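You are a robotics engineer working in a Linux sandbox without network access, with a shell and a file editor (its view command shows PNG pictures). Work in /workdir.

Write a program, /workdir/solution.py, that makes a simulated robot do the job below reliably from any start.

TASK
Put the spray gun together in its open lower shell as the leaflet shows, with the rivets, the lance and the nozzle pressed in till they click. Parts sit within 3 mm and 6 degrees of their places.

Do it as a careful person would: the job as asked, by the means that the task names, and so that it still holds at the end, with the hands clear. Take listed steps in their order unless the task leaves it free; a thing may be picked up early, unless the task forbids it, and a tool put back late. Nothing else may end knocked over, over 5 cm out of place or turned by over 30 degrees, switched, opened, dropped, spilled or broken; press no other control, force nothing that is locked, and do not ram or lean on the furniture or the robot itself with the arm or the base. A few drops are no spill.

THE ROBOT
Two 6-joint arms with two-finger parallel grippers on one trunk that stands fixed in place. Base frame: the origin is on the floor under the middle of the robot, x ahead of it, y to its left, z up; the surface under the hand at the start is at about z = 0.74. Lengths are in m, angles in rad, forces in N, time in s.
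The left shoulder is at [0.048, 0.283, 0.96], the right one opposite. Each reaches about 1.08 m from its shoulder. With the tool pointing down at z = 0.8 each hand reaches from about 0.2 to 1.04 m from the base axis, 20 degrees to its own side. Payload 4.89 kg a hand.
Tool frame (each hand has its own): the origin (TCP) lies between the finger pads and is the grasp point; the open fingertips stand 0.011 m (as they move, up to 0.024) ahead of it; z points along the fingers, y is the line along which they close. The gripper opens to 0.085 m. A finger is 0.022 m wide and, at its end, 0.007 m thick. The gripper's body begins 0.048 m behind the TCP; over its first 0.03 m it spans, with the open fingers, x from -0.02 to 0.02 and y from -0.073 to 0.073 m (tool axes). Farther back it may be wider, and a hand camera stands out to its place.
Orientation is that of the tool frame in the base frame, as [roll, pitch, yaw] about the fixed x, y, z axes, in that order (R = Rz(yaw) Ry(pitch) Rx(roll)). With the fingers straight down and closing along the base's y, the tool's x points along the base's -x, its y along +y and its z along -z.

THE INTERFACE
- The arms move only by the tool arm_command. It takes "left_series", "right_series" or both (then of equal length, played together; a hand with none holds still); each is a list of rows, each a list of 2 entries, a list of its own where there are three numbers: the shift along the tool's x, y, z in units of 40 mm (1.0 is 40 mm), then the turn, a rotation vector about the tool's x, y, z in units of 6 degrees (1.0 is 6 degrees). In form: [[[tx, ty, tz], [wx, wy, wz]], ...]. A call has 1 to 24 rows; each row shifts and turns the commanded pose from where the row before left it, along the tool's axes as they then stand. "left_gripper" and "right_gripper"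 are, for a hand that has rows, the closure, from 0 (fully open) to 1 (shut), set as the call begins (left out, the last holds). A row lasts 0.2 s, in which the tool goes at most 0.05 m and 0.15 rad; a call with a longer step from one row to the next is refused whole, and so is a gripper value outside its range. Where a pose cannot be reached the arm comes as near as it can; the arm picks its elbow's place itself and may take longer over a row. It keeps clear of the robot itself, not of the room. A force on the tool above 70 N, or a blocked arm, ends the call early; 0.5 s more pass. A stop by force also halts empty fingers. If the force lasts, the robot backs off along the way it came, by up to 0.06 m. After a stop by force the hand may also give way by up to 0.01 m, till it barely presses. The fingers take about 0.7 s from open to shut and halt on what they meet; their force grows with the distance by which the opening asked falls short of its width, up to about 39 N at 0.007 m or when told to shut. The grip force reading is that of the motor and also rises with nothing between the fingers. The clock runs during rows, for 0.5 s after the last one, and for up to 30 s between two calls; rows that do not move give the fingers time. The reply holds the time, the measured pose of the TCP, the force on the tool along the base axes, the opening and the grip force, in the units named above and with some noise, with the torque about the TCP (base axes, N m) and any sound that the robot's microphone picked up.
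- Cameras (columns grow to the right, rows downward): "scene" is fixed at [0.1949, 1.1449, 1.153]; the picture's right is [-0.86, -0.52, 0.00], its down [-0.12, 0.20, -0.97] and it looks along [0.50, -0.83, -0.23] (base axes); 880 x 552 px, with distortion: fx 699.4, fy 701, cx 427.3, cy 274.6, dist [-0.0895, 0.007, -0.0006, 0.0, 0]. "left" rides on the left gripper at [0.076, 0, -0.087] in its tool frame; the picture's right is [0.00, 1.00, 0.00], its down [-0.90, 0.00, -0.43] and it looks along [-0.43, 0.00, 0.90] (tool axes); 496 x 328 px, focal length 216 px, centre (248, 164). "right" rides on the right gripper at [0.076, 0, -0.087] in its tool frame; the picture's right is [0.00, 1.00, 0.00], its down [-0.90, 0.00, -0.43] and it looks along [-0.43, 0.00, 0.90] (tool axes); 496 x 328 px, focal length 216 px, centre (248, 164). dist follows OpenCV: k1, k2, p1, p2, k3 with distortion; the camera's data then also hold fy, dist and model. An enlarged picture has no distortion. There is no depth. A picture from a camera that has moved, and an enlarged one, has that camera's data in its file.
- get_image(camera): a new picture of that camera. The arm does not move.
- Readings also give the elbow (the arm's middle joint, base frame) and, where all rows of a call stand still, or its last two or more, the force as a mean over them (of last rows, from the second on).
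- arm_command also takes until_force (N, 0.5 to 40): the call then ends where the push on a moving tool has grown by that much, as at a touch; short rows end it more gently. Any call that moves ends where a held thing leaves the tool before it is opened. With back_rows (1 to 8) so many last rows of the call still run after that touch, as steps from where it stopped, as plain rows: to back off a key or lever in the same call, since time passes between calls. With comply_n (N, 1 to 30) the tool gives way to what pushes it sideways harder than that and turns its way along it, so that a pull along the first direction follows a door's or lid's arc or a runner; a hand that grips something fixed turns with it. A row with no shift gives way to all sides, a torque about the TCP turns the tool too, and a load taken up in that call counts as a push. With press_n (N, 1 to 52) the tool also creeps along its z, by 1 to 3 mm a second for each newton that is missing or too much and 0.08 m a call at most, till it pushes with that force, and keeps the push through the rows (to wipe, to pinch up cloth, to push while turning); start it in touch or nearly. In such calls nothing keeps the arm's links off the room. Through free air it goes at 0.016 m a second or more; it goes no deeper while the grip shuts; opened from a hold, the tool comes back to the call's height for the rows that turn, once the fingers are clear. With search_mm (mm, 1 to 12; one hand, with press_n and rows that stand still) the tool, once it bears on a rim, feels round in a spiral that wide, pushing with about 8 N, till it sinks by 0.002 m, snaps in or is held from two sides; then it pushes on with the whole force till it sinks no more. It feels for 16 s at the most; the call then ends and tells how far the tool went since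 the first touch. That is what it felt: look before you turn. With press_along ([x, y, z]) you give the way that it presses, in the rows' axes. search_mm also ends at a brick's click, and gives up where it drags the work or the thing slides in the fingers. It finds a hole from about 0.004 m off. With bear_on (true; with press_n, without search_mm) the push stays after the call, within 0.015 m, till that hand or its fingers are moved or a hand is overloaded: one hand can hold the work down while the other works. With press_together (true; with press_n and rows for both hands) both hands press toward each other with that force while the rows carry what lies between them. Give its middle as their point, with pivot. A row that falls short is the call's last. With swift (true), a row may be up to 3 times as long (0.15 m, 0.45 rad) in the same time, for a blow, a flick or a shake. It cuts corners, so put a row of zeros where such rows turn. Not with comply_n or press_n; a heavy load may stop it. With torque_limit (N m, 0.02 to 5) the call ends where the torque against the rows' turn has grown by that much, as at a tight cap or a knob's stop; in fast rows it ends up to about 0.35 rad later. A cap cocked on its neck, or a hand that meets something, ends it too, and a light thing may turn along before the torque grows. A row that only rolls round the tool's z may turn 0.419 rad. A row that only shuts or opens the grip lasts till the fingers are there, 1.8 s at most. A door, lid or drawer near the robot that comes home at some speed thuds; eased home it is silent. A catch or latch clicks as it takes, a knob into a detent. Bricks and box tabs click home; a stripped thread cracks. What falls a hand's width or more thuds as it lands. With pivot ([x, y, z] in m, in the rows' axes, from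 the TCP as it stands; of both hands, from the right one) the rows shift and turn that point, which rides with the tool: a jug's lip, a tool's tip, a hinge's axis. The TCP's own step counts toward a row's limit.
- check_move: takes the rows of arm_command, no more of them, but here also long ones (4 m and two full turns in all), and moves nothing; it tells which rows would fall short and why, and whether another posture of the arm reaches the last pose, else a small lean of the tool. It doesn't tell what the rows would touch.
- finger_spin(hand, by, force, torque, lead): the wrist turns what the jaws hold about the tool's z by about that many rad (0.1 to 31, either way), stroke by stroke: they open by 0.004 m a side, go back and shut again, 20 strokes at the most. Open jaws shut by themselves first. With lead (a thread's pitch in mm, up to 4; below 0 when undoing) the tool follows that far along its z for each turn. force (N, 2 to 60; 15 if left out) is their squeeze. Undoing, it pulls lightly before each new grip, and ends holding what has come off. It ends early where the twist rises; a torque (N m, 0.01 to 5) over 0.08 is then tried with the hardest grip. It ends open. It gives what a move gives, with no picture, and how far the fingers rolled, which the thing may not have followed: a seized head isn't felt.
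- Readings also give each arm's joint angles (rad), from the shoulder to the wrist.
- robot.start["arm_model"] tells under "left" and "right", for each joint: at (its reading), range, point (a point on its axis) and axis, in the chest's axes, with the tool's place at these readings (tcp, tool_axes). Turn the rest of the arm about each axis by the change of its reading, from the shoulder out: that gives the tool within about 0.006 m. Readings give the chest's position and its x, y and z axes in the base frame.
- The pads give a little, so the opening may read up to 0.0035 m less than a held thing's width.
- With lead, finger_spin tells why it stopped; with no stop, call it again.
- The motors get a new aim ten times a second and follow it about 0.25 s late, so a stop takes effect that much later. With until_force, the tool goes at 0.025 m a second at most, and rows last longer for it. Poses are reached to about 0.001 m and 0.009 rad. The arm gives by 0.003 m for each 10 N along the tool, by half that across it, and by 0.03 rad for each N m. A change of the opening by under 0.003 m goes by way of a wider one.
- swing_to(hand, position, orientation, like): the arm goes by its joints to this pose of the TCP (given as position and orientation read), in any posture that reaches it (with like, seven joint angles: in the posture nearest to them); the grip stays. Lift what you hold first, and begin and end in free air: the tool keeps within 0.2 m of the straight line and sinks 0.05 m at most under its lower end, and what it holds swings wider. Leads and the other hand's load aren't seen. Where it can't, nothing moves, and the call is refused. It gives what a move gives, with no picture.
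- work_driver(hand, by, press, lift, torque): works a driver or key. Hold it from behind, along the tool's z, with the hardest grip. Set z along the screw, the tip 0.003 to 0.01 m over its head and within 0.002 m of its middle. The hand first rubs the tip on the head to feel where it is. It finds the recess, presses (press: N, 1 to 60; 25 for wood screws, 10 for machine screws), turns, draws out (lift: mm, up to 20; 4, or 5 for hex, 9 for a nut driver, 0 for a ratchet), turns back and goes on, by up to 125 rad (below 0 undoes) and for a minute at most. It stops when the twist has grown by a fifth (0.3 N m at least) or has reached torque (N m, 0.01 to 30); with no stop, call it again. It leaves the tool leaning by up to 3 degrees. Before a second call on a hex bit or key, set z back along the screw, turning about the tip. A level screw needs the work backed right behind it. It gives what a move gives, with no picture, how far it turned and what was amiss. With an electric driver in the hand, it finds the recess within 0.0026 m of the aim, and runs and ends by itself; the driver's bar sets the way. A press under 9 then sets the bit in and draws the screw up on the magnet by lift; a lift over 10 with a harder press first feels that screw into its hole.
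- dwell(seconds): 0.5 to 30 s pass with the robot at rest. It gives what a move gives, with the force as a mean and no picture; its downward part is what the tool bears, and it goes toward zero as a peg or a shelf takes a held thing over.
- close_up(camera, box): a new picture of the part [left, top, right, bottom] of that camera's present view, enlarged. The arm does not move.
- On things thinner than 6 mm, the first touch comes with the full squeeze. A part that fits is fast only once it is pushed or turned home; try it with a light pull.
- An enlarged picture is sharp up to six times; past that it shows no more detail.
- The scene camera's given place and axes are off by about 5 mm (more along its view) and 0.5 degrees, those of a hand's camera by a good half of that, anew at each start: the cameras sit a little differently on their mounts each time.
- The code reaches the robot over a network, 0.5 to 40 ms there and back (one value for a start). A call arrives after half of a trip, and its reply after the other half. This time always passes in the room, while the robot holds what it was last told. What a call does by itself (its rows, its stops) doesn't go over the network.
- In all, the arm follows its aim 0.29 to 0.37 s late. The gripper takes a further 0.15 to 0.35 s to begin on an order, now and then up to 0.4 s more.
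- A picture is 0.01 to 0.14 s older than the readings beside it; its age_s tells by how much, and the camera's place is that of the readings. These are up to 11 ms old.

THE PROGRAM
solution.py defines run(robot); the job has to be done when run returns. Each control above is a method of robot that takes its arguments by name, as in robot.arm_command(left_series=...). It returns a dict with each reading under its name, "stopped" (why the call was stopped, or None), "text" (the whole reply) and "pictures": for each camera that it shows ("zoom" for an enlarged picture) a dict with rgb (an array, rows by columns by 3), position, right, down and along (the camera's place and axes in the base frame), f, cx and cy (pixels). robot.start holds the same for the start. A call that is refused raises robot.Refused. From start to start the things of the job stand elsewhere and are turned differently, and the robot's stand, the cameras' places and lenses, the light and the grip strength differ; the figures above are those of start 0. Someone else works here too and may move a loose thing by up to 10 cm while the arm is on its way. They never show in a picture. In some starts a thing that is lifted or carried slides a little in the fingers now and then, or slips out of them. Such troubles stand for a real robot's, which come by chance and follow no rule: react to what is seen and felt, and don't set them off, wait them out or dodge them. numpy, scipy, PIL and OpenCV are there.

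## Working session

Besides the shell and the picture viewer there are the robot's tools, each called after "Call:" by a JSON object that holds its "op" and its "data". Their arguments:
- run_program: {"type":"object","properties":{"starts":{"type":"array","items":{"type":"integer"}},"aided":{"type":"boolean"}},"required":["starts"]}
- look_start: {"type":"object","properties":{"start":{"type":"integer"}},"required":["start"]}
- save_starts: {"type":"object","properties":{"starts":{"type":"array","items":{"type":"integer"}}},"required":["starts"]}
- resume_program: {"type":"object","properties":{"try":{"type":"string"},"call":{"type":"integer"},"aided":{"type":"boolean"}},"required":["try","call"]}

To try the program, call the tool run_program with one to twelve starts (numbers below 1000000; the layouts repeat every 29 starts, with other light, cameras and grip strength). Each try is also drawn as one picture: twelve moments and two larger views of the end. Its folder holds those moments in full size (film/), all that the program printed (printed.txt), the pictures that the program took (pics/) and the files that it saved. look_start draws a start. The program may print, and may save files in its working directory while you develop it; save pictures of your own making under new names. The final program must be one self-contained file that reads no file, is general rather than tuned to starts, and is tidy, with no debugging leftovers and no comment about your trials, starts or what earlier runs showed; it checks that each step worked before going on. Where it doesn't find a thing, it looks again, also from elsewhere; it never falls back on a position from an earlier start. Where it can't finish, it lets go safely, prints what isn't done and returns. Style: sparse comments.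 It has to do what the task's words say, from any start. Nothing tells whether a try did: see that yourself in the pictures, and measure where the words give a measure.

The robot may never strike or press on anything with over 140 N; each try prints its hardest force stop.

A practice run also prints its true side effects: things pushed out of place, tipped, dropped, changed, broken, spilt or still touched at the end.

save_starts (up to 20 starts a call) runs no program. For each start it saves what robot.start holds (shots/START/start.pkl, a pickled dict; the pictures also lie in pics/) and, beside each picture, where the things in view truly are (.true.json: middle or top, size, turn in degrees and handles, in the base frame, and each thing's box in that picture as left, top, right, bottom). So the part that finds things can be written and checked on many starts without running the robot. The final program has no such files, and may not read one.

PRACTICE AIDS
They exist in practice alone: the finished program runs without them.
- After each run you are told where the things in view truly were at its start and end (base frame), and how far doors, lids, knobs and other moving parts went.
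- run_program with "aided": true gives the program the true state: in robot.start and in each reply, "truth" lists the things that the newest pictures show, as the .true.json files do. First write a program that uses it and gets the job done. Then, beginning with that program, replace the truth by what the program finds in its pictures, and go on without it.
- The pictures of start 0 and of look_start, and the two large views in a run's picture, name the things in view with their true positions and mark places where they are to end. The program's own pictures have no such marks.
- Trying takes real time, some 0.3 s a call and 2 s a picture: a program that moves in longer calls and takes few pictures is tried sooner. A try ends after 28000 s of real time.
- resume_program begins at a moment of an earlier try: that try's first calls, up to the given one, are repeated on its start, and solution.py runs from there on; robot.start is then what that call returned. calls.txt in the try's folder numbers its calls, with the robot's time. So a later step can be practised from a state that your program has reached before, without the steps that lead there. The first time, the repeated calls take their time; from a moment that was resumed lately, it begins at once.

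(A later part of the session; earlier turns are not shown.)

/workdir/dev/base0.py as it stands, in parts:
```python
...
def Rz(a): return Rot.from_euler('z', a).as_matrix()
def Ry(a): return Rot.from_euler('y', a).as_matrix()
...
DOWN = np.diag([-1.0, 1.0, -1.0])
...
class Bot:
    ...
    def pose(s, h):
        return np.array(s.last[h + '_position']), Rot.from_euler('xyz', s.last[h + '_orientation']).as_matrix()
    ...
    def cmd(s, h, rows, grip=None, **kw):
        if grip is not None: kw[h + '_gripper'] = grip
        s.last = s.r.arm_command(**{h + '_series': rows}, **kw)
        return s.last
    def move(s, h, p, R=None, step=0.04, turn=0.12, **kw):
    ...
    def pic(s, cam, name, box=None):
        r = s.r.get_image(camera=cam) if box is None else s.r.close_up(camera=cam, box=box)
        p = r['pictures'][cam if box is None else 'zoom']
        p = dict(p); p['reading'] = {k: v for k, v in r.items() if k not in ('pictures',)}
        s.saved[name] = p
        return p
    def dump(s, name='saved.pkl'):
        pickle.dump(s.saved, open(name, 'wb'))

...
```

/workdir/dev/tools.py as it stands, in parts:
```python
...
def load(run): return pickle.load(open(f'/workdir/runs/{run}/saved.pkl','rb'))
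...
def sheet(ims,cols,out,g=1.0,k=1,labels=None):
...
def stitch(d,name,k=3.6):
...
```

View /workdir/pics/s1.png

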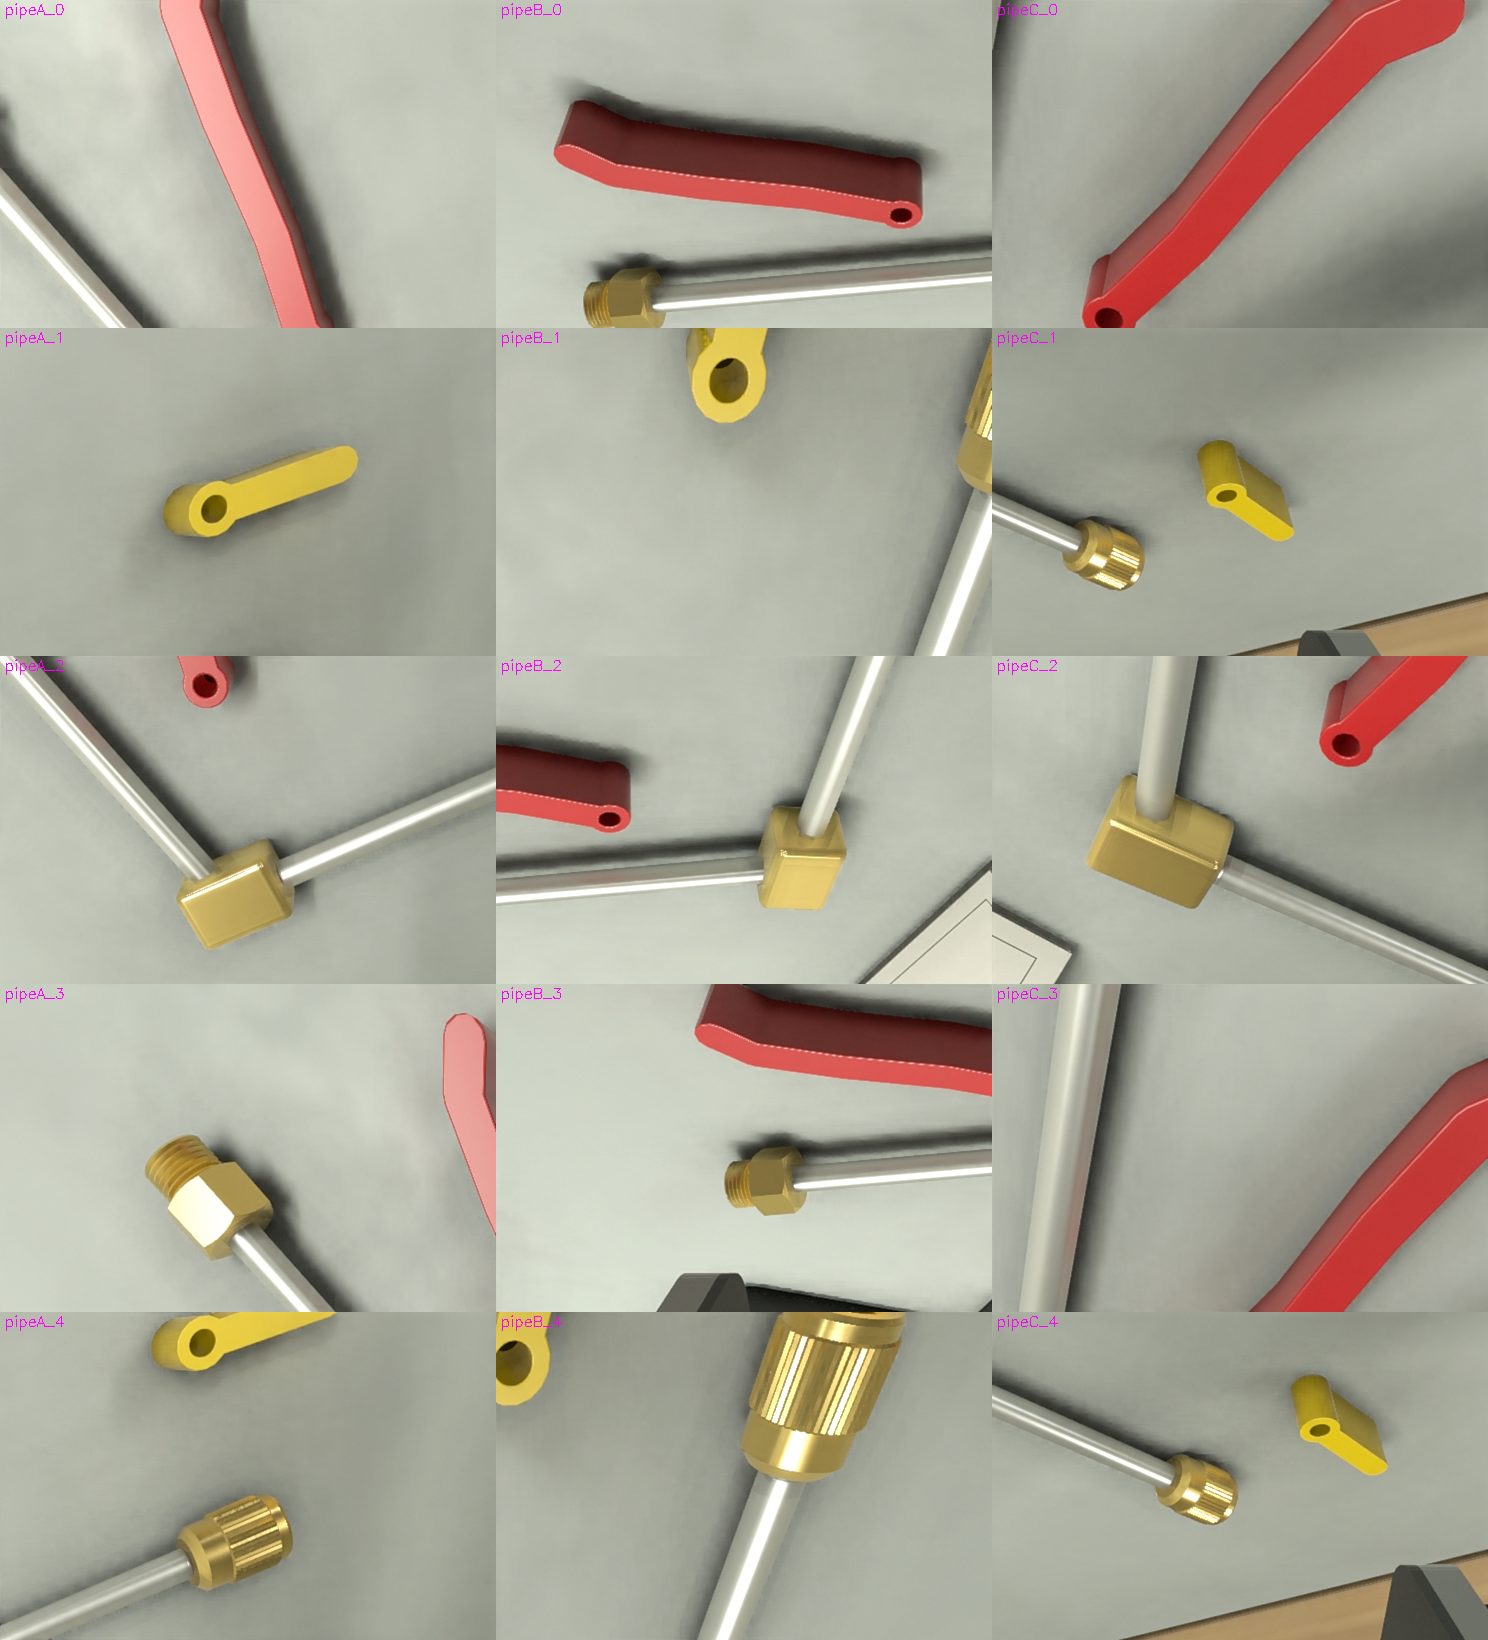

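View /workdir/pics/s2.png

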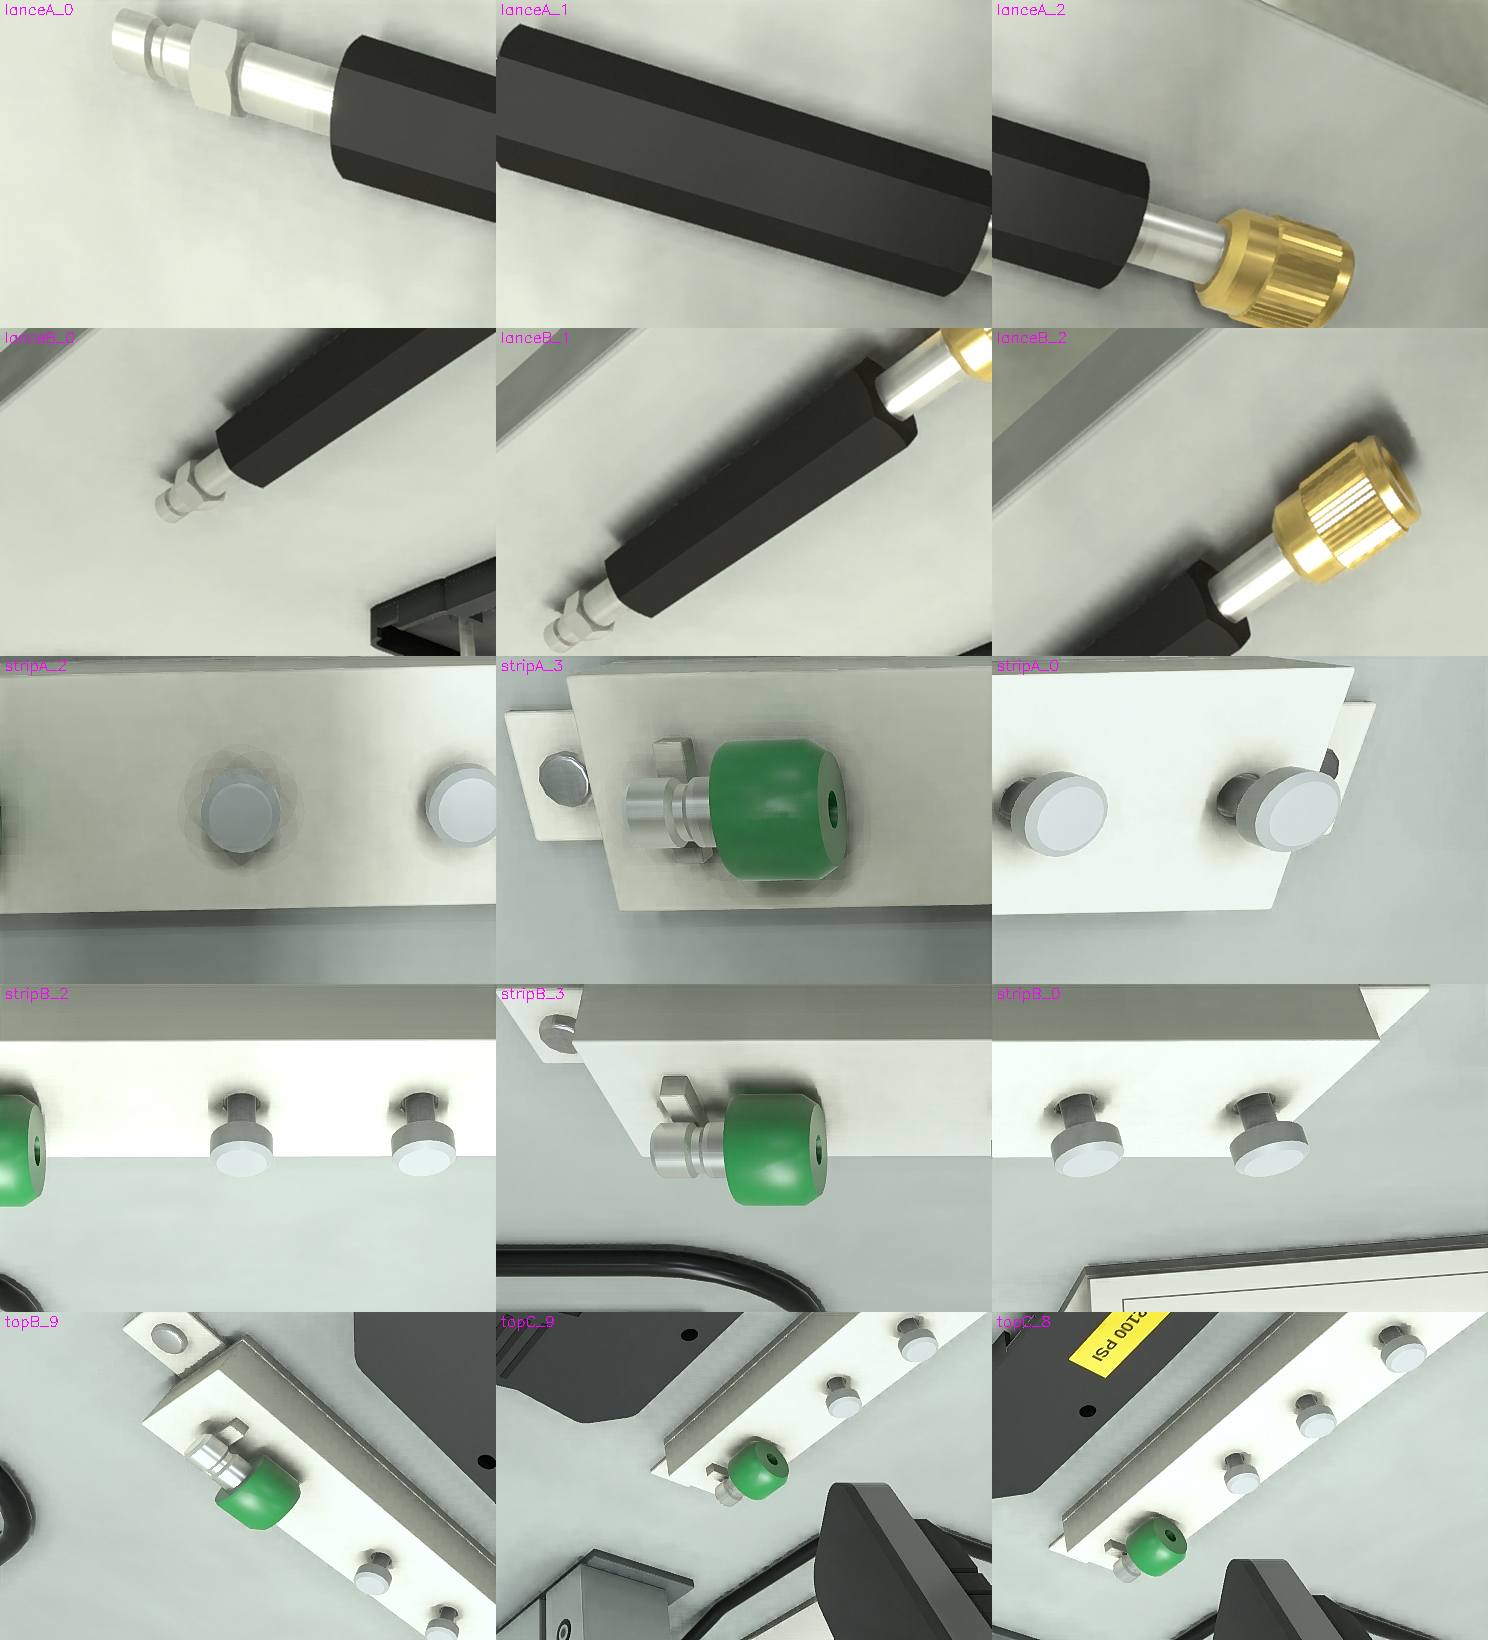

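```bash
cd /workdir; python3 -c "
import sys; sys.path.insert(0,'dev')
from tools import *
d=load('006_start0')
sheet([stitch(d,n) for n in ['topA','topB']],2,'s1.png',0.6,k=0.8)
for k,p in list(d.items())[:9]: print(k,p['position'],p['right'],p['down'],p['along'],p['f'],p['cx'],p['cy'],p['age_s'],p['reading'].get('left_position'),p['reading'].get('left_orientation'),p['reading'].get('t'))
print(d['shellA']['reading']['text'])
"
```

```text
shellA [0.7894 0.0212 1.0177] [-9.e-04  1.e+00 -8.e-04] [0.9026 0.0011 0.4307] [ 4.307e-01 -3.000e-04 -9.026e-01] 215.6 248.0 164.0 0.04 None None None
shellA_0 [0.7894 0.0212 1.0178] [-9.e-04  1.e+00 -9.e-04] [0.9025 0.0011 0.4308] [ 4.308e-01 -3.000e-04 -9.025e-01] 776.4 461.0 549.8 0.047 None None None
shellA_1 [0.7894 0.0212 1.0178] [-9.e-04  1.e+00 -9.e-04] [0.9025 0.0011 0.4308] [ 4.308e-01 -4.000e-04 -9.025e-01] 775.6 89.0 549.9 0.043 None None None
shellA_2 [0.7894 0.0212 1.0178] [-9.e-04  1.e+00 -9.e-04] [0.9026 0.0012 0.4307] [ 4.307e-01 -4.000e-04 -9.026e-01] 776.2 438.4 339.5 0.017 None None None
shellA_3 [0.7894 0.0213 1.0178] [-9.e-04  1.e+00 -9.e-04] [0.9026 0.0012 0.4306] [ 4.306e-01 -4.000e-04 -9.026e-01] 776.2 105.1 339.8 0.047 None None None
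shellA_4 [0.7894 0.0213 1.0178] [-9.e-04  1.e+00 -1.e-03] [0.9027 0.0012 0.4305] [ 4.305e-01 -4.000e-04 -9.027e-01] 776.2 420.1 168.9 0.031 None None None
shellA_5 [0.7894 0.0214 1.0178] [-9.e-04  1.e+00 -1.e-03] [0.9027 0.0012 0.4305] [ 4.305e-01 -4.000e-04 -9.027e-01] 775.6 118.5 169.4 0.027 None None None
shellB [0.7894 0.1744 0.9594] [ 0.9369  0.3496 -0.0014] [ 0.2226 -0.5936  0.7734] [ 0.2694 -0.7249 -0.634 ] 215.6 248.0 164.0 0.025 None None None
shellB_0 [0.7894 0.1745 0.9594] [ 0.9368  0.3497 -0.0016] [ 0.2228 -0.5935  0.7734] [ 0.2695 -0.7249 -0.634 ] 776.2 460.4 251.6 0.032 None None None
taken
```

View /workdir/pics/s1.png

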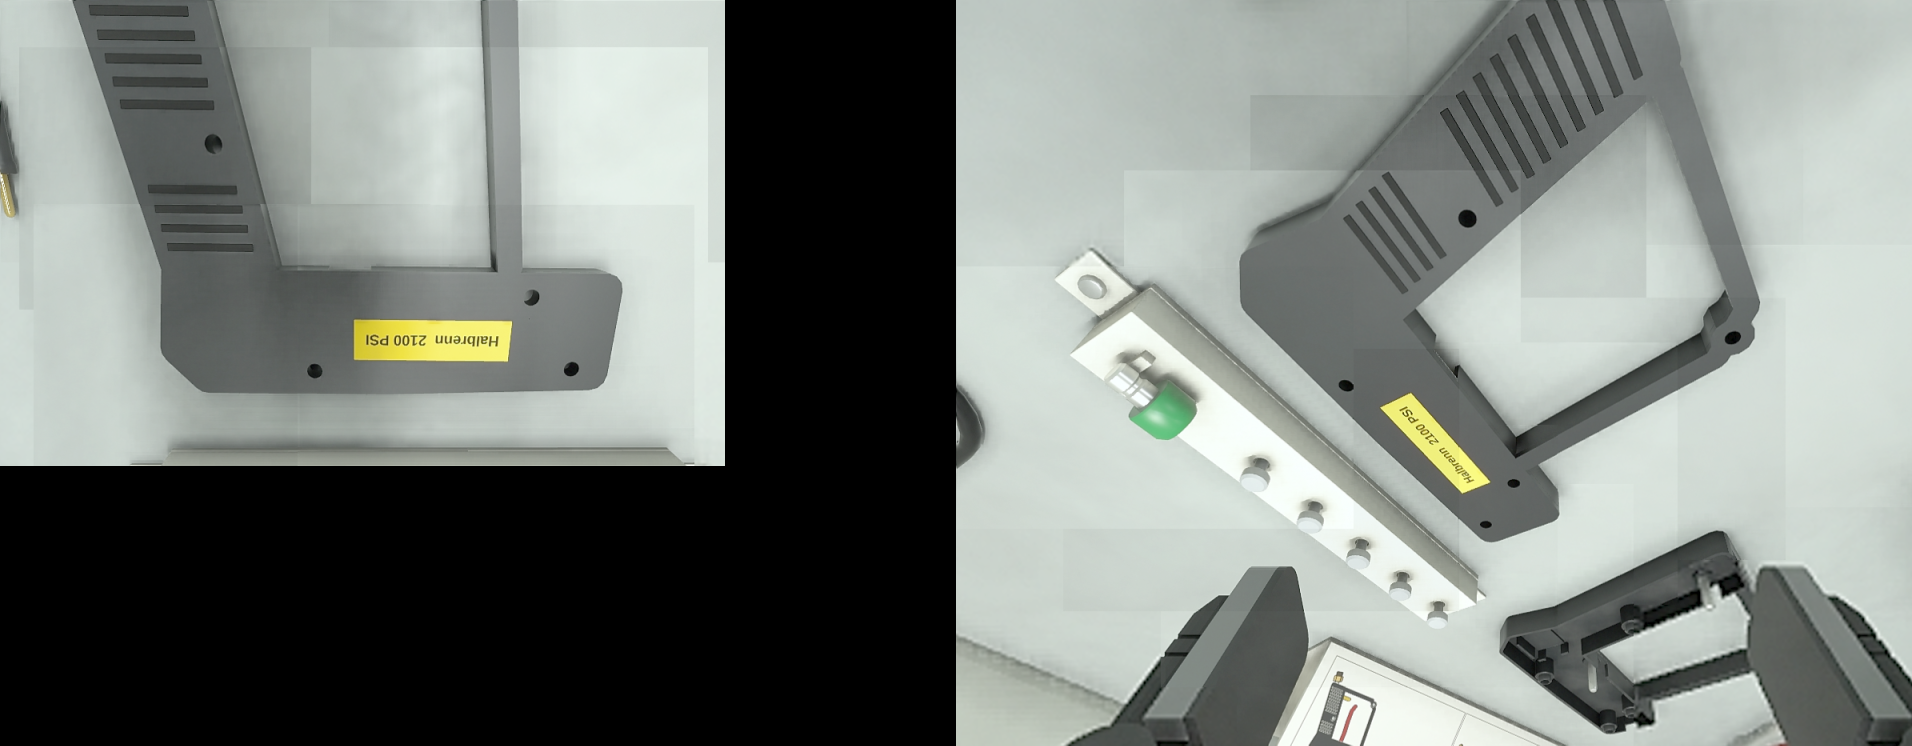

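```bash
cd /workdir; python3 -c "
import sys; sys.path.insert(0,'dev')
from tools import *
from scipy.spatial.transform import Rotation as Rot
np.set_printoptions(precision=4,suppress=True,linewidth=200)
ims=[]
for s in range(29):
    d=pickle.load(open(f'shots/{s}/start.pkl','rb'))
    o=[]
    for h in ['left','right']:
        p=d['pictures'][h]; R=Rot.from_euler('xyz',d[h+'_orientation']).as_matrix()
        C=np.array([p['right'],p['down'],p['along']]).T
        N=np.array([[0,1,0],[-0.9032,0,-0.4293],[-0.4293,0,0.9032]]).T
        o+=list(R.T@(p['position']-d[h+'_position'])*1000)+list(np.degrees(Rot.from_matrix(N.T@R.T@C).as_rotvec()))
    if s<10: print(s,np.round(o,2))
    ims.append(d['pictures']['left']['rgb'][60:300,40:440])
sheet(ims[:28],4,'s1.png',1.0,k=0.9,labels=range(28))
"
```

```text
0 [ 75.8    0.01 -86.7   -0.01   0.04  -0.16  76.3    1.51 -87.5   -0.     0.02  -0.03]
1 [ 75.91   0.19 -86.88  -0.13  -0.01   0.04  75.8    1.38 -87.1   -0.12  -0.07   0.03]
2 [ 77.23   0.13 -86.86  -0.02   0.07   0.07  77.7   -0.7  -88.    -0.03  -0.07   0.12]
3 [ 75.6    0.58 -86.8   -0.07  -0.01  -0.05  75.8    1.23 -87.9   -0.07   0.07  -0.06]
4 [ 76.7   -0.42 -86.9   -0.06   0.06   0.01  76.1   -1.44 -87.9   -0.08  -0.    -0.03]
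5 [ 77.    -0.47 -86.7   -0.06   0.02   0.01  76.8   -1.31 -87.7   -0.08   0.01   0.05]
6 [ 75.93  -0.31 -87.05   0.01  -0.1   -0.05  74.8    0.81 -87.8   -0.08  -0.1   -0.03]
7 [ 76.2    0.61 -87.    -0.06  -0.09  -0.11  77.3    0.98 -87.7   -0.02  -0.1   -0.05]
8 [ 75.9   -0.49 -86.6   -0.04  -0.1   -0.07  74.8    0.7  -87.8   -0.04  -0.04  -0.04]
9 [ 76.5    0.72 -86.6   -0.02   0.04   0.    77.6   -0.09 -87.7    0.02   0.01  -0.  ]
```

View /workdir/pics/s1.png

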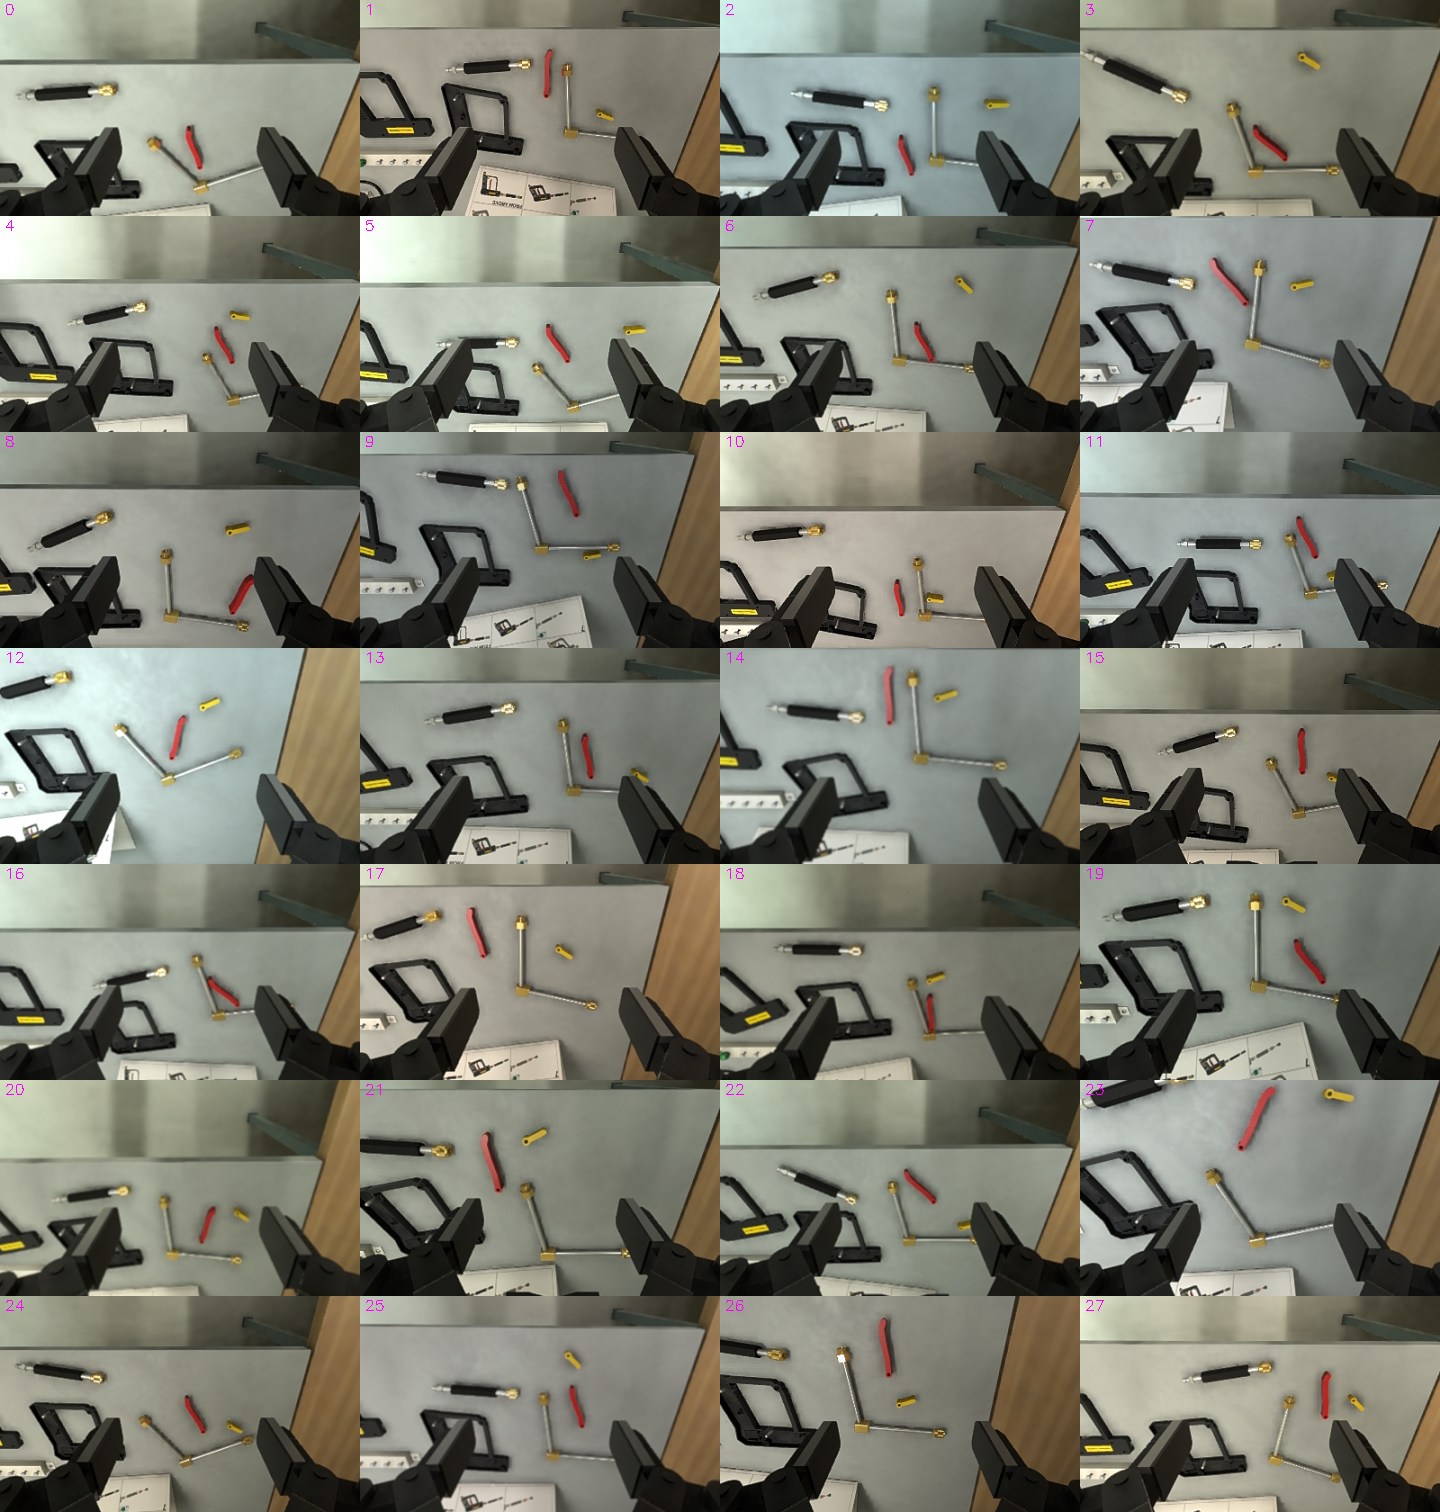

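```bash
cd /workdir; cat > dev/e4.py <<'E'
np.set_printoptions(precision=2, suppress=True, linewidth=200)
N = np.array([[0,1,0],[-0.9032,0,-0.4293],[-0.4293,0,0.9032]]).T
def run(robot):
    b = Bot(robot)
    Z = [[0,0,0],[0,0,0]]
    def rep(h, tag, goal, G):
        p, R = b.pose(h)
        c = b.pic(h, tag, [165, 180, 331, 290])
        c['tcp'] = (p, R, b.last[h + '_grip_width'])
        C = np.array([c['right'], c['down'], c['along']]).T
        Rt = C @ N.T
        print(tag, 't', b.last['t'], 'err', (p - goal) * 1000, np.degrees(Rot.from_matrix(R @ G.T).as_rotvec()), 'camR err', np.degrees(Rot.from_matrix(Rt @ G.T).as_rotvec()), 'off', Rt.T @ (c['position'] - p) * 1000, 'w', b.last[h + '_grip_width'], b.last[h + '_gripper_force'], b.last[h + '_ft_force'])
    for h, s in (('left', 1), ('right', -1)):
        for k, (goal, G) in enumerate([([0.72, 0.35 * s, 0.92], DOWN), ([0.75, 0.1 * s, 0.9], Rz(-s * 1.2) @ DOWN), ([0.85, 0.2 * s, 0.9], Rz(s * 1.2) @ Ry(-0.3) @ DOWN)]):
            goal = np.array(goal)
            b.move(h, goal, G); rep(h, f'{h}{k}a', goal, G)
            b.cmd(h, [Z]); rep(h, f'{h}{k}b', goal, G)
            b.last = robot.dwell(seconds=2); rep(h, f'{h}{k}c', goal, G)
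            if k == 0:
                for j in range(3):
                    b.cmd(h, [Z]); rep(h, f'{h}{k}z{j}', goal, G)
            b.move(h, goal, G); rep(h, f'{h}{k}d', goal, G)
            b.last = robot.dwell(seconds=1); rep(h, f'{h}{k}e', goal, G)
        goal = np.array([0.65, 0.48 * s, 0.83]); G = DOWN
        b.move(h, goal + [0, 0, 0.1], G); b.move(h, goal, G)
        for g in (0.3, 0.6, 0.7, 0.8, 0.9, 1.0):
            b.cmd(h, [Z], grip=g); rep(h, f'{h}g{g}', goal, G)
        b.move(h, goal + [0, 0, 0.15], G, grip=0)
    b.dump()
E
cat dev/base0.py dev/e4.py > solution.py
```

```text
(no output)
```

Call:
{"op": "run_program", "data": {"starts": [0], "aided": true}}

```text
start 0: the program ran to its end; ended at 88 s after 102 calls; force stops 0; side effects: none; picture: runs/007_start0/film.png
truly, at the start (base frame, m): lower gun shell middle [0.848, 0.013, 0.754], turned -90.0 degrees; gun valve pipe middle [0.789, 0.301, 0.751], turned 130.0 degrees; gun trigger middle [0.775, 0.255, 0.75], turned -80.0 degrees; trigger lock middle [0.76, 0.428, 0.75], turned -71.0 degrees; top gun shell middle [0.788, -0.272, 0.748], turned -91.0 degrees; push rivet middle [0.93, -0.137, 0.76], turned 180.0 degrees; push rivet middle [0.93, -0.173, 0.76], turned 180.0 degrees; push rivet middle [0.93, -0.209, 0.76], turned 180.0 degrees; push rivet middle [0.93, -0.245, 0.76], turned 180.0 degrees; push rivet middle [0.93, -0.281, 0.76], turned 180.0 degrees; short lance middle [0.638, 0.007, 0.751], turned 20.0 degrees; lance nozzle middle [0.93, -0.338, 0.773], turned -167.0 degrees; black lead middle [0.693, -0.436, 0.743]; black plug middle [0.78, -0.415, 0.746], turned -90.0 degrees; black plug middle [0.78, -0.457, 0.746], turned -90.0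 degrees; red lead middle [0.697, -0.53, 0.743]
truly, at the end (base frame, m): lower gun shell middle [0.848, 0.013, 0.754], turned -90.0 degrees; gun valve pipe middle [0.789, 0.301, 0.751], turned 130.0 degrees; gun trigger middle [0.775, 0.255, 0.75], turned -80.0 degrees; trigger lock middle [0.76, 0.428, 0.75], turned -71.0 degrees; top gun shell middle [0.788, -0.272, 0.748], turned -91.0 degrees; push rivet middle [0.93, -0.137, 0.76], turned 180.0 degrees; push rivet middle [0.93, -0.173, 0.76], turned 180.0 degrees; push rivet middle [0.93, -0.209, 0.76], turned 180.0 degrees; push rivet middle [0.93, -0.245, 0.76], turned 180.0 degrees; push rivet middle [0.93, -0.281, 0.76], turned 180.0 degrees; short lance middle [0.638, 0.007, 0.751], turned 20.0 degrees; lance nozzle middle [0.93, -0.338, 0.773], turned -167.0 degrees; black lead middle [0.693, -0.436, 0.743]; red lead middle [0.697, -0.53, 0.743]; black plug middle [0.78, -0.457, 0.746], turned -90.0 degrees; red plug middle [0.784, -0.509, 0.746], turned -90.0 degrees
4 -0.2 ] camR err [-0.09  0.02 -0.01] off [ 75.2    0.93 -87.79] w 0.0851 0.2 [0.3, -0.3, -0.2]
move right [ 0.75 -0.1   0.9 ] err mm [ 0.4 -0.6 -0.2] deg [-0.14 -0.04 -0.2 ] t 62.0 pics []
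right1d t 62.0 err [ 0.4 -0.6 -0.2] [-0.14 -0.04 -0.2 ] camR err [-0.08  0.02 -0.03] off [ 74.87   0.92 -87.49] w 0.0851 0.0 [0.6, 0.9, 0.9]
right1e t 63.5 err [ 0.3 -0.6 -0.1] [-0.14 -0.04 -0.2 ] camR err [-0.09  0.01 -0.04] off [ 74.86   0.9  -87.49] w 0.0851 0.1 [-0.3, -0.1, -0.1]
move right [ 0.85 -0.2   0.9 ] err mm [ 0.8 -0.8  0.6] deg [0.23 0.19 0.23] t 68.4 pics []
right2a t 68.4 err [ 0.8 -0.8  0.6] [0.23 0.19 0.23] camR err [0.19 0.24 0.35] off [ 77.34   0.34 -88.04] w 0.0851 0.1 [1.4, -1.3, -0.2]
right2b t 69.3 err [ 0.8 -0.7  0.8] [0.23 0.19 0.34] camR err [0.19 0.22 0.44] off [ 77.3    0.29 -88.03] w 0.0851 0.1 [-0.5, 0.0, 0.3]
right2c t 71.9 err [ 0.8 -0.7  0.8] [0.23 0.19 0.34] camR err [0.19 0.22 0.44] off [ 77.3    0.29 -88.04] w 0.0851 0.0 [-0.2, -0.8, 1.2]
move right [ 0.85 -0.2   0.9 ] err mm [-0.6 -0.5 -0.3] deg [-0.21 -0.1  -0.26] t 72.8 pics []
right2d t 72.8 err [-0.6 -0.5 -0.3] [-0.21 -0.1  -0.26] camR err [-0.23 -0.04 -0.07] off [ 77.23   0.67 -88.26] w 0.0851 0.0 [-1.2, 0.3, 0.1]
right2e t 74.4 err [-0.6 -0.6 -0.5] [-0.21 -0.1  -0.14] camR err [-0.23 -0.02 -0.05] off [ 77.3    0.71 -88.39] w 0.0851 0.0 [-0.3, -0.6, 0.1]
move right [ 0.65 -0.48  0.93] err mm [-0.5 -0.6 -0.1] deg [ 0.38 -0.   -0.09] t 77.3 pics []
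move right [ 0.65 -0.48  0.83] err mm [ 0.1 -0.5 -0.9] deg [-0.09  0.23 -0.21] t 78.6 pics []
rightg0.3 t 80.1 err [ 0.1 -0.5 -1. ] [-0.09  0.23 -0.21] camR err [-0.07  0.18 -0.04] off [ 76.78   1.63 -87.76] w 0.0591 0.0 [0.1, 0.8, -0.3]
rightg0.6 t 81.4 err [ 0.1 -0.5 -0.9] [-0.09  0.23 -0.21] camR err [-0.07  0.18 -0.04] off [ 76.78   1.63 -87.67] w 0.034 0.1 [0.6, -0.1, 0.4]
rightg0.7 t 82.7 err [ 0.1 -0.5 -0.9] [-0.09  0.23 -0.21] camR err [-0.07  0.18 -0.04] off [ 76.78   1.63 -87.66] w 0.0251 0.0 [0.6, 0.0, 0.4]
rightg0.8 t 83.8 err [ 0.1 -0.5 -0.9] [-0.09  0.23 -0.21] camR err [-0.07  0.18 -0.04] off [ 76.78   1.63 -87.67] w 0.0173 0.0 [-1.0, -0.3, -0.3]
rightg0.9 t 85.2 err [ 0.1 -0.5 -0.9] [-0.09  0.23 -0.21] camR err [-0.07  0.18 -0.04] off [ 76.78   1.63 -87.67] w 0.0084 0.0 [0.1, 0.2, 0.8]
rightg1.0 t 86.5 err [ 0.1 -0.5 -0.9] [-0.09  0.23 -0.21] camR err [-0.07  0.18 -0.04] off [ 76.78   1.63 -87.67] w 0.0 27.7 [-0.6, -0.6, -0.4]
move right [ 0.65 -0.48  0.98] err mm [-1.   0.8 -1.4] deg [ 0.09 -0.17  0.09] t 88.0 pics []
```

```bash
cd /workdir; cat $(ls -d runs/* | tail -1)/printed.txt | grep -v '^move'
```

```text
left0a t 1.9 err [-1.4  0.  -0.3] [-0.09  0.11 -0.09] camR err [-0.06  0.08  0.07] off [ 75.63   0.6  -86.6 ] w 0.0854 0.0 [-0.1, 0.7, 0.1]
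left0b t 2.8 err [-1.8 -0.3 -0.5] [ 0.02 -0.   -0.09] camR err [-0.02 -0.03  0.06] off [ 75.76   0.55 -86.55] w 0.0854 0.0 [0.3, 1.5, 0.1]
left0c t 5.4 err [-1.8 -0.3 -0.5] [ 0.02 -0.   -0.09] camR err [-0.02 -0.03  0.07] off [ 75.77   0.56 -86.54] w 0.0854 0.1 [-0.1, 0.3, -0.3]
left0z0 t 6.3 err [-1.8 -0.3 -0.5] [ 0.02 -0.   -0.09] camR err [-0.02 -0.03  0.07] off [ 75.77   0.56 -86.54] w 0.0854 0.1 [-0.1, -0.9, 0.2]
left0z1 t 7.2 err [-1.8 -0.3 -0.4] [ 0.02 -0.   -0.09] camR err [-0.02 -0.03  0.07] off [ 75.77   0.56 -86.44] w 0.0854 0.0 [0.0, 0.0, -0.2]
left0z2 t 8.2 err [-1.8 -0.3 -0.5] [ 0.02 -0.   -0.09] camR err [-0.02 -0.03  0.07] off [ 75.77   0.56 -86.54] w 0.0854 0.0 [0.0, 0.0, -0.2]
left0d t 9.1 err [ 0.5 -0.3 -0.4] [ 0.02 -0.   -0.09] camR err [-0.01 -0.01  0.08] off [ 75.88   0.59 -86.82] w 0.0854 0.0 [-0.5, -0.2, -0.8]
left0e t 10.7 err [ 0.6 -0.3 -0.4] [ 0.02 -0.   -0.09] camR err [-0.01 -0.02  0.08] off [ 75.97   0.59 -86.83] w 0.0854 0.0 [-0.2, 0.2, -0.2]
left1a t 13.5 err [ 1.4 -0.5  0.3] [-0.01  0.03  0.14] camR err [-0.04  0.09  0.38] off [ 76.56   0.73 -87.11] w 0.0854 0.1 [-0.2, 0.7, -0.1]
left1b t 14.4 err [ 1.6 -0.3  0.5] [-0.01  0.02  0.37] camR err [-0.04  0.08  0.47] off [ 76.59   0.77 -87.02] w 0.0854 0.0 [0.1, 1.0, -1.1]
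left1c t 17.0 err [ 1.6 -0.3  0.6] [-0.01  0.02  0.37] camR err [-0.04  0.08  0.46] off [ 76.59   0.77 -86.91] w 0.0854 0.1 [-0.1, -0.2, 1.2]
left1d t 17.9 err [-0.1  1.  -0.2] [ 0.01 -0.03 -0.15] camR err [-0.06  0.05 -0.06] off [ 76.56   0.64 -87.05] w 0.0854 0.0 [0.2, -0.3, -0.2]
left1e t 19.5 err [-0.1  0.9 -0.2] [ 0.01 -0.03 -0.15] camR err [-0.05  0.08 -0.04] off [ 76.68   0.66 -87.03] w 0.0854 0.0 [0.1, -0.5, 0.2]
left2a t 24.4 err [0.6 0.4 1.1] [ 0.1  -0.07  0.02] camR err [ 0.14 -0.04  0.17] off [ 75.68  -0.17 -86.78] w 0.0854 0.1 [0.4, 0.0, -0.3]
left2b t 25.3 err [0.6 0.2 1.1] [ 0.1  -0.07 -0.03] camR err [ 0.14 -0.04  0.07] off [ 75.64  -0.13 -86.79] w 0.0854 0.0 [-1.1, 0.0, 0.4]
left2c t 27.9 err [0.6 0.2 1.1] [ 0.1  -0.07 -0.03] camR err [ 0.14 -0.04  0.07] off [ 75.64  -0.13 -86.79] w 0.0854 0.1 [-0.2, 0.4, 0.1]
left2d t 28.8 err [ 0.8  0.1 -1.1] [ 0.1  -0.07 -0.03] camR err [ 0.14 -0.03  0.08] off [ 75.58   0.08 -86.54] w 0.0854 0.1 [-0.5, -0.8, -0.7]
left2e t 30.4 err [ 0.7  0.1 -1. ] [ 0.1  -0.07 -0.03] camR err [ 0.14 -0.03  0.08] off [ 75.55  -0.03 -86.53] w 0.0854 0.1 [0.4, 0.7, 0.3]
leftg0.3 t 36.1 err [0.1 0.2 0.2] [0.09 0.23 0.03] camR err [0.07 0.2  0.1 ] off [ 75.7    0.73 -86.53] w 0.0593 0.0 [-0.3, 0.2, -0.7]
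leftg0.6 t 37.6 err [0.1 0.2 0.2] [0.09 0.23 0.03] camR err [0.07 0.2  0.1 ] off [ 75.6    0.83 -86.63] w 0.0343 0.0 [0.0, -0.1, -0.2]
leftg0.7 t 38.9 err [0.1 0.2 0.2] [0.09 0.23 0.03] camR err [0.07 0.2  0.1 ] off [ 75.6    0.83 -86.63] w 0.0252 0.1 [1.3, -0.1, 0.9]
leftg0.8 t 40.2 err [0.1 0.2 0.2] [0.09 0.23 0.03] camR err [0.07 0.19 0.1 ] off [ 75.59   0.83 -86.64] w 0.0173 0.1 [0.0, -0.3, 0.0]
leftg0.9 t 41.6 err [0.1 0.2 0.2] [0.09 0.23 0.03] camR err [0.07 0.2  0.1 ] off [ 75.7    0.83 -86.63] w 0.0082 0.1 [0.3, 0.3, -0.2]
leftg1.0 t 42.9 err [0.1 0.2 0.2] [0.09 0.23 0.03] camR err [0.07 0.2  0.1 ] off [ 75.7    0.73 -86.63] w 0.0001 31.1 [0.0, 0.0, -0.5]
right0a t 46.1 err [ 0.8  2.3 -1.5] [0.09 0.11 0.03] camR err [0.05 0.09 0.07] off [ 76.63   1.37 -87.68] w 0.0851 0.0 [0.1, 0.0, 0.5]
right0b t 47.0 err [ 0.5  2.5 -1.4] [-0.02 -0.    0.03] camR err [-0.03 -0.01  0.09] off [ 76.59   1.37 -87.71] w 0.0851 0.1 [0.2, 0.6, 0.6]
right0c t 49.6 err [ 0.5  2.5 -1.4] [-0.02 -0.    0.03] camR err [-0.02 -0.    0.09] off [ 76.59   1.38 -87.7 ] w 0.0851 0.1 [0.1, 0.0, -0.1]
right0z0 t 50.5 err [ 0.5  2.5 -1.4] [-0.02 -0.    0.03] camR err [-0.02 -0.    0.09] off [ 76.59   1.38 -87.7 ] w 0.0851 0.1 [0.0, 0.0, -1.0]
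right0z1 t 51.4 err [ 0.5  2.5 -1.4] [-0.02 -0.    0.03] camR err [-0.02 -0.    0.09] off [ 76.59   1.38 -87.7 ] w 0.0851 0.0 [0.2, 0.2, 0.1]
right0z2 t 52.3 err [ 0.5  2.5 -1.4] [-0.02 -0.    0.03] camR err [-0.02 -0.    0.09] off [ 76.59   1.38 -87.7 ] w 0.0851 0.2 [0.0, 0.9, -0.1]
right0d t 53.3 err [ 0.5 -0.8 -0.2] [-0.02 -0.    0.03] camR err [-0.   -0.02  0.07] off [ 76.88   1.39 -87.73] w 0.0851 0.1 [0.5, 0.1, 0.7]
right0e t 54.8 err [ 0.5 -0.7 -0.2] [-0.02 -0.    0.03] camR err [-0.02 -0.01  0.07] off [ 76.78   1.37 -87.62] w 0.0851 0.0 [-0.5, -0.4, -0.1]
right1a t 57.6 err [-1.1 -0.2  0.9] [-0.25 -0.   -0.08] camR err [-0.17  0.05  0.05] off [ 75.2    0.97 -87.88] w 0.0851 0.0 [-0.3, -0.5, -0.9]
right1b t 58.5 err [-1.  -0.2  0.7] [-0.14 -0.04 -0.2 ] camR err [-0.09  0.02 -0.01] off [ 75.2    0.93 -87.89] w 0.0851 0.1 [0.3, 0.1, 0.1]
right1c t 61.0 err [-1.  -0.2  0.8] [-0.14 -0.04 -0.2 ] camR err [-0.09  0.02 -0.01] off [ 75.2    0.93 -87.79] w 0.0851 0.2 [0.3, -0.3, -0.2]
right1d t 62.0 err [ 0.4 -0.6 -0.2] [-0.14 -0.04 -0.2 ] camR err [-0.08  0.02 -0.03] off [ 74.87   0.92 -87.49] w 0.0851 0.0 [0.6, 0.9, 0.9]
right1e t 63.5 err [ 0.3 -0.6 -0.1] [-0.14 -0.04 -0.2 ] camR err [-0.09  0.01 -0.04] off [ 74.86   0.9  -87.49] w 0.0851 0.1 [-0.3, -0.1, -0.1]
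right2a t 68.4 err [ 0.8 -0.8  0.6] [0.23 0.19 0.23] camR err [0.19 0.24 0.35] off [ 77.34   0.34 -88.04] w 0.0851 0.1 [1.4, -1.3, -0.2]
right2b t 69.3 err [ 0.8 -0.7  0.8] [0.23 0.19 0.34] camR err [0.19 0.22 0.44] off [ 77.3    0.29 -88.03] w 0.0851 0.1 [-0.5, 0.0, 0.3]
right2c t 71.9 err [ 0.8 -0.7  0.8] [0.23 0.19 0.34] camR err [0.19 0.22 0.44] off [ 77.3    0.29 -88.04] w 0.0851 0.0 [-0.2, -0.8, 1.2]
right2d t 72.8 err [-0.6 -0.5 -0.3] [-0.21 -0.1  -0.26] camR err [-0.23 -0.04 -0.07] off [ 77.23   0.67 -88.26] w 0.0851 0.0 [-1.2, 0.3, 0.1]
right2e t 74.4 err [-0.6 -0.6 -0.5] [-0.21 -0.1  -0.14] camR err [-0.23 -0.02 -0.05] off [ 77.3    0.71 -88.39] w 0.0851 0.0 [-0.3, -0.6, 0.1]
rightg0.3 t 80.1 err [ 0.1 -0.5 -1. ] [-0.09  0.23 -0.21] camR err [-0.07  0.18 -0.04] off [ 76.78   1.63 -87.76] w 0.0591 0.0 [0.1, 0.8, -0.3]
rightg0.6 t 81.4 err [ 0.1 -0.5 -0.9] [-0.09  0.23 -0.21] camR err [-0.07  0.18 -0.04] off [ 76.78   1.63 -87.67] w 0.034 0.1 [0.6, -0.1, 0.4]
rightg0.7 t 82.7 err [ 0.1 -0.5 -0.9] [-0.09  0.23 -0.21] camR err [-0.07  0.18 -0.04] off [ 76.78   1.63 -87.66] w 0.0251 0.0 [0.6, 0.0, 0.4]
rightg0.8 t 83.8 err [ 0.1 -0.5 -0.9] [-0.09  0.23 -0.21] camR err [-0.07  0.18 -0.04] off [ 76.78   1.63 -87.67] w 0.0173 0.0 [-1.0, -0.3, -0.3]
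rightg0.9 t 85.2 err [ 0.1 -0.5 -0.9] [-0.09  0.23 -0.21] camR err [-0.07  0.18 -0.04] off [ 76.78   1.63 -87.67] w 0.0084 0.0 [0.1, 0.2, 0.8]
rightg1.0 t 86.5 err [ 0.1 -0.5 -0.9] [-0.09  0.23 -0.21] camR err [-0.07  0.18 -0.04] off [ 76.78   1.63 -87.67] w 0.0 27.7 [-0.6, -0.6, -0.4]
```

```bash
cd /workdir; cat > dev/e5.py <<'E'
np.set_printoptions(precision=2, suppress=True, linewidth=200)
def run(robot):
    b = Bot(robot)
    Z = [[0,0,0],[0,0,0]]
    h = 'left'
    goal = np.array([0.82, 0.15, 0.86])
    b.move(h, goal, DOWN); b.cmd(h, [Z])
    p0, R0 = b.pose(h)
    def show(tag):
        p, R = b.pose(h)
        print(tag, R0.T @ (p - p0) * 1000, np.degrees(Rot.from_matrix(R0.T @ R).as_rotvec()), [round(x,3) for x in b.last['left_joint angles']], b.last['t'])
    show('0')
    for ax in range(3):
        c = 0
        for st in [0.4] * 8 + [-0.4] * 8 + [3, -3, 3, -3]:
            d = [0, 0, 0]; d[ax] = st / 40; c += st
            b.cmd(h, [[d, [0, 0, 0]]]); show(f'ax{ax} cmd {c:.1f}')
    for i in range(3):
        b.cmd(h, [[[0,0,-1],[0,0,0]]]); b.cmd(h, [[[0,0,1],[0,0,0]]]); show('updown')
    for i in range(3):
        b.cmd(h, [[[1,0,0],[0,0,0]]]); b.cmd(h, [[[-1,0,0],[0,0,0]]]); show('backforth')
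E
cat dev/base0.py dev/e5.py > solution.py
```

```text
(no output)
```

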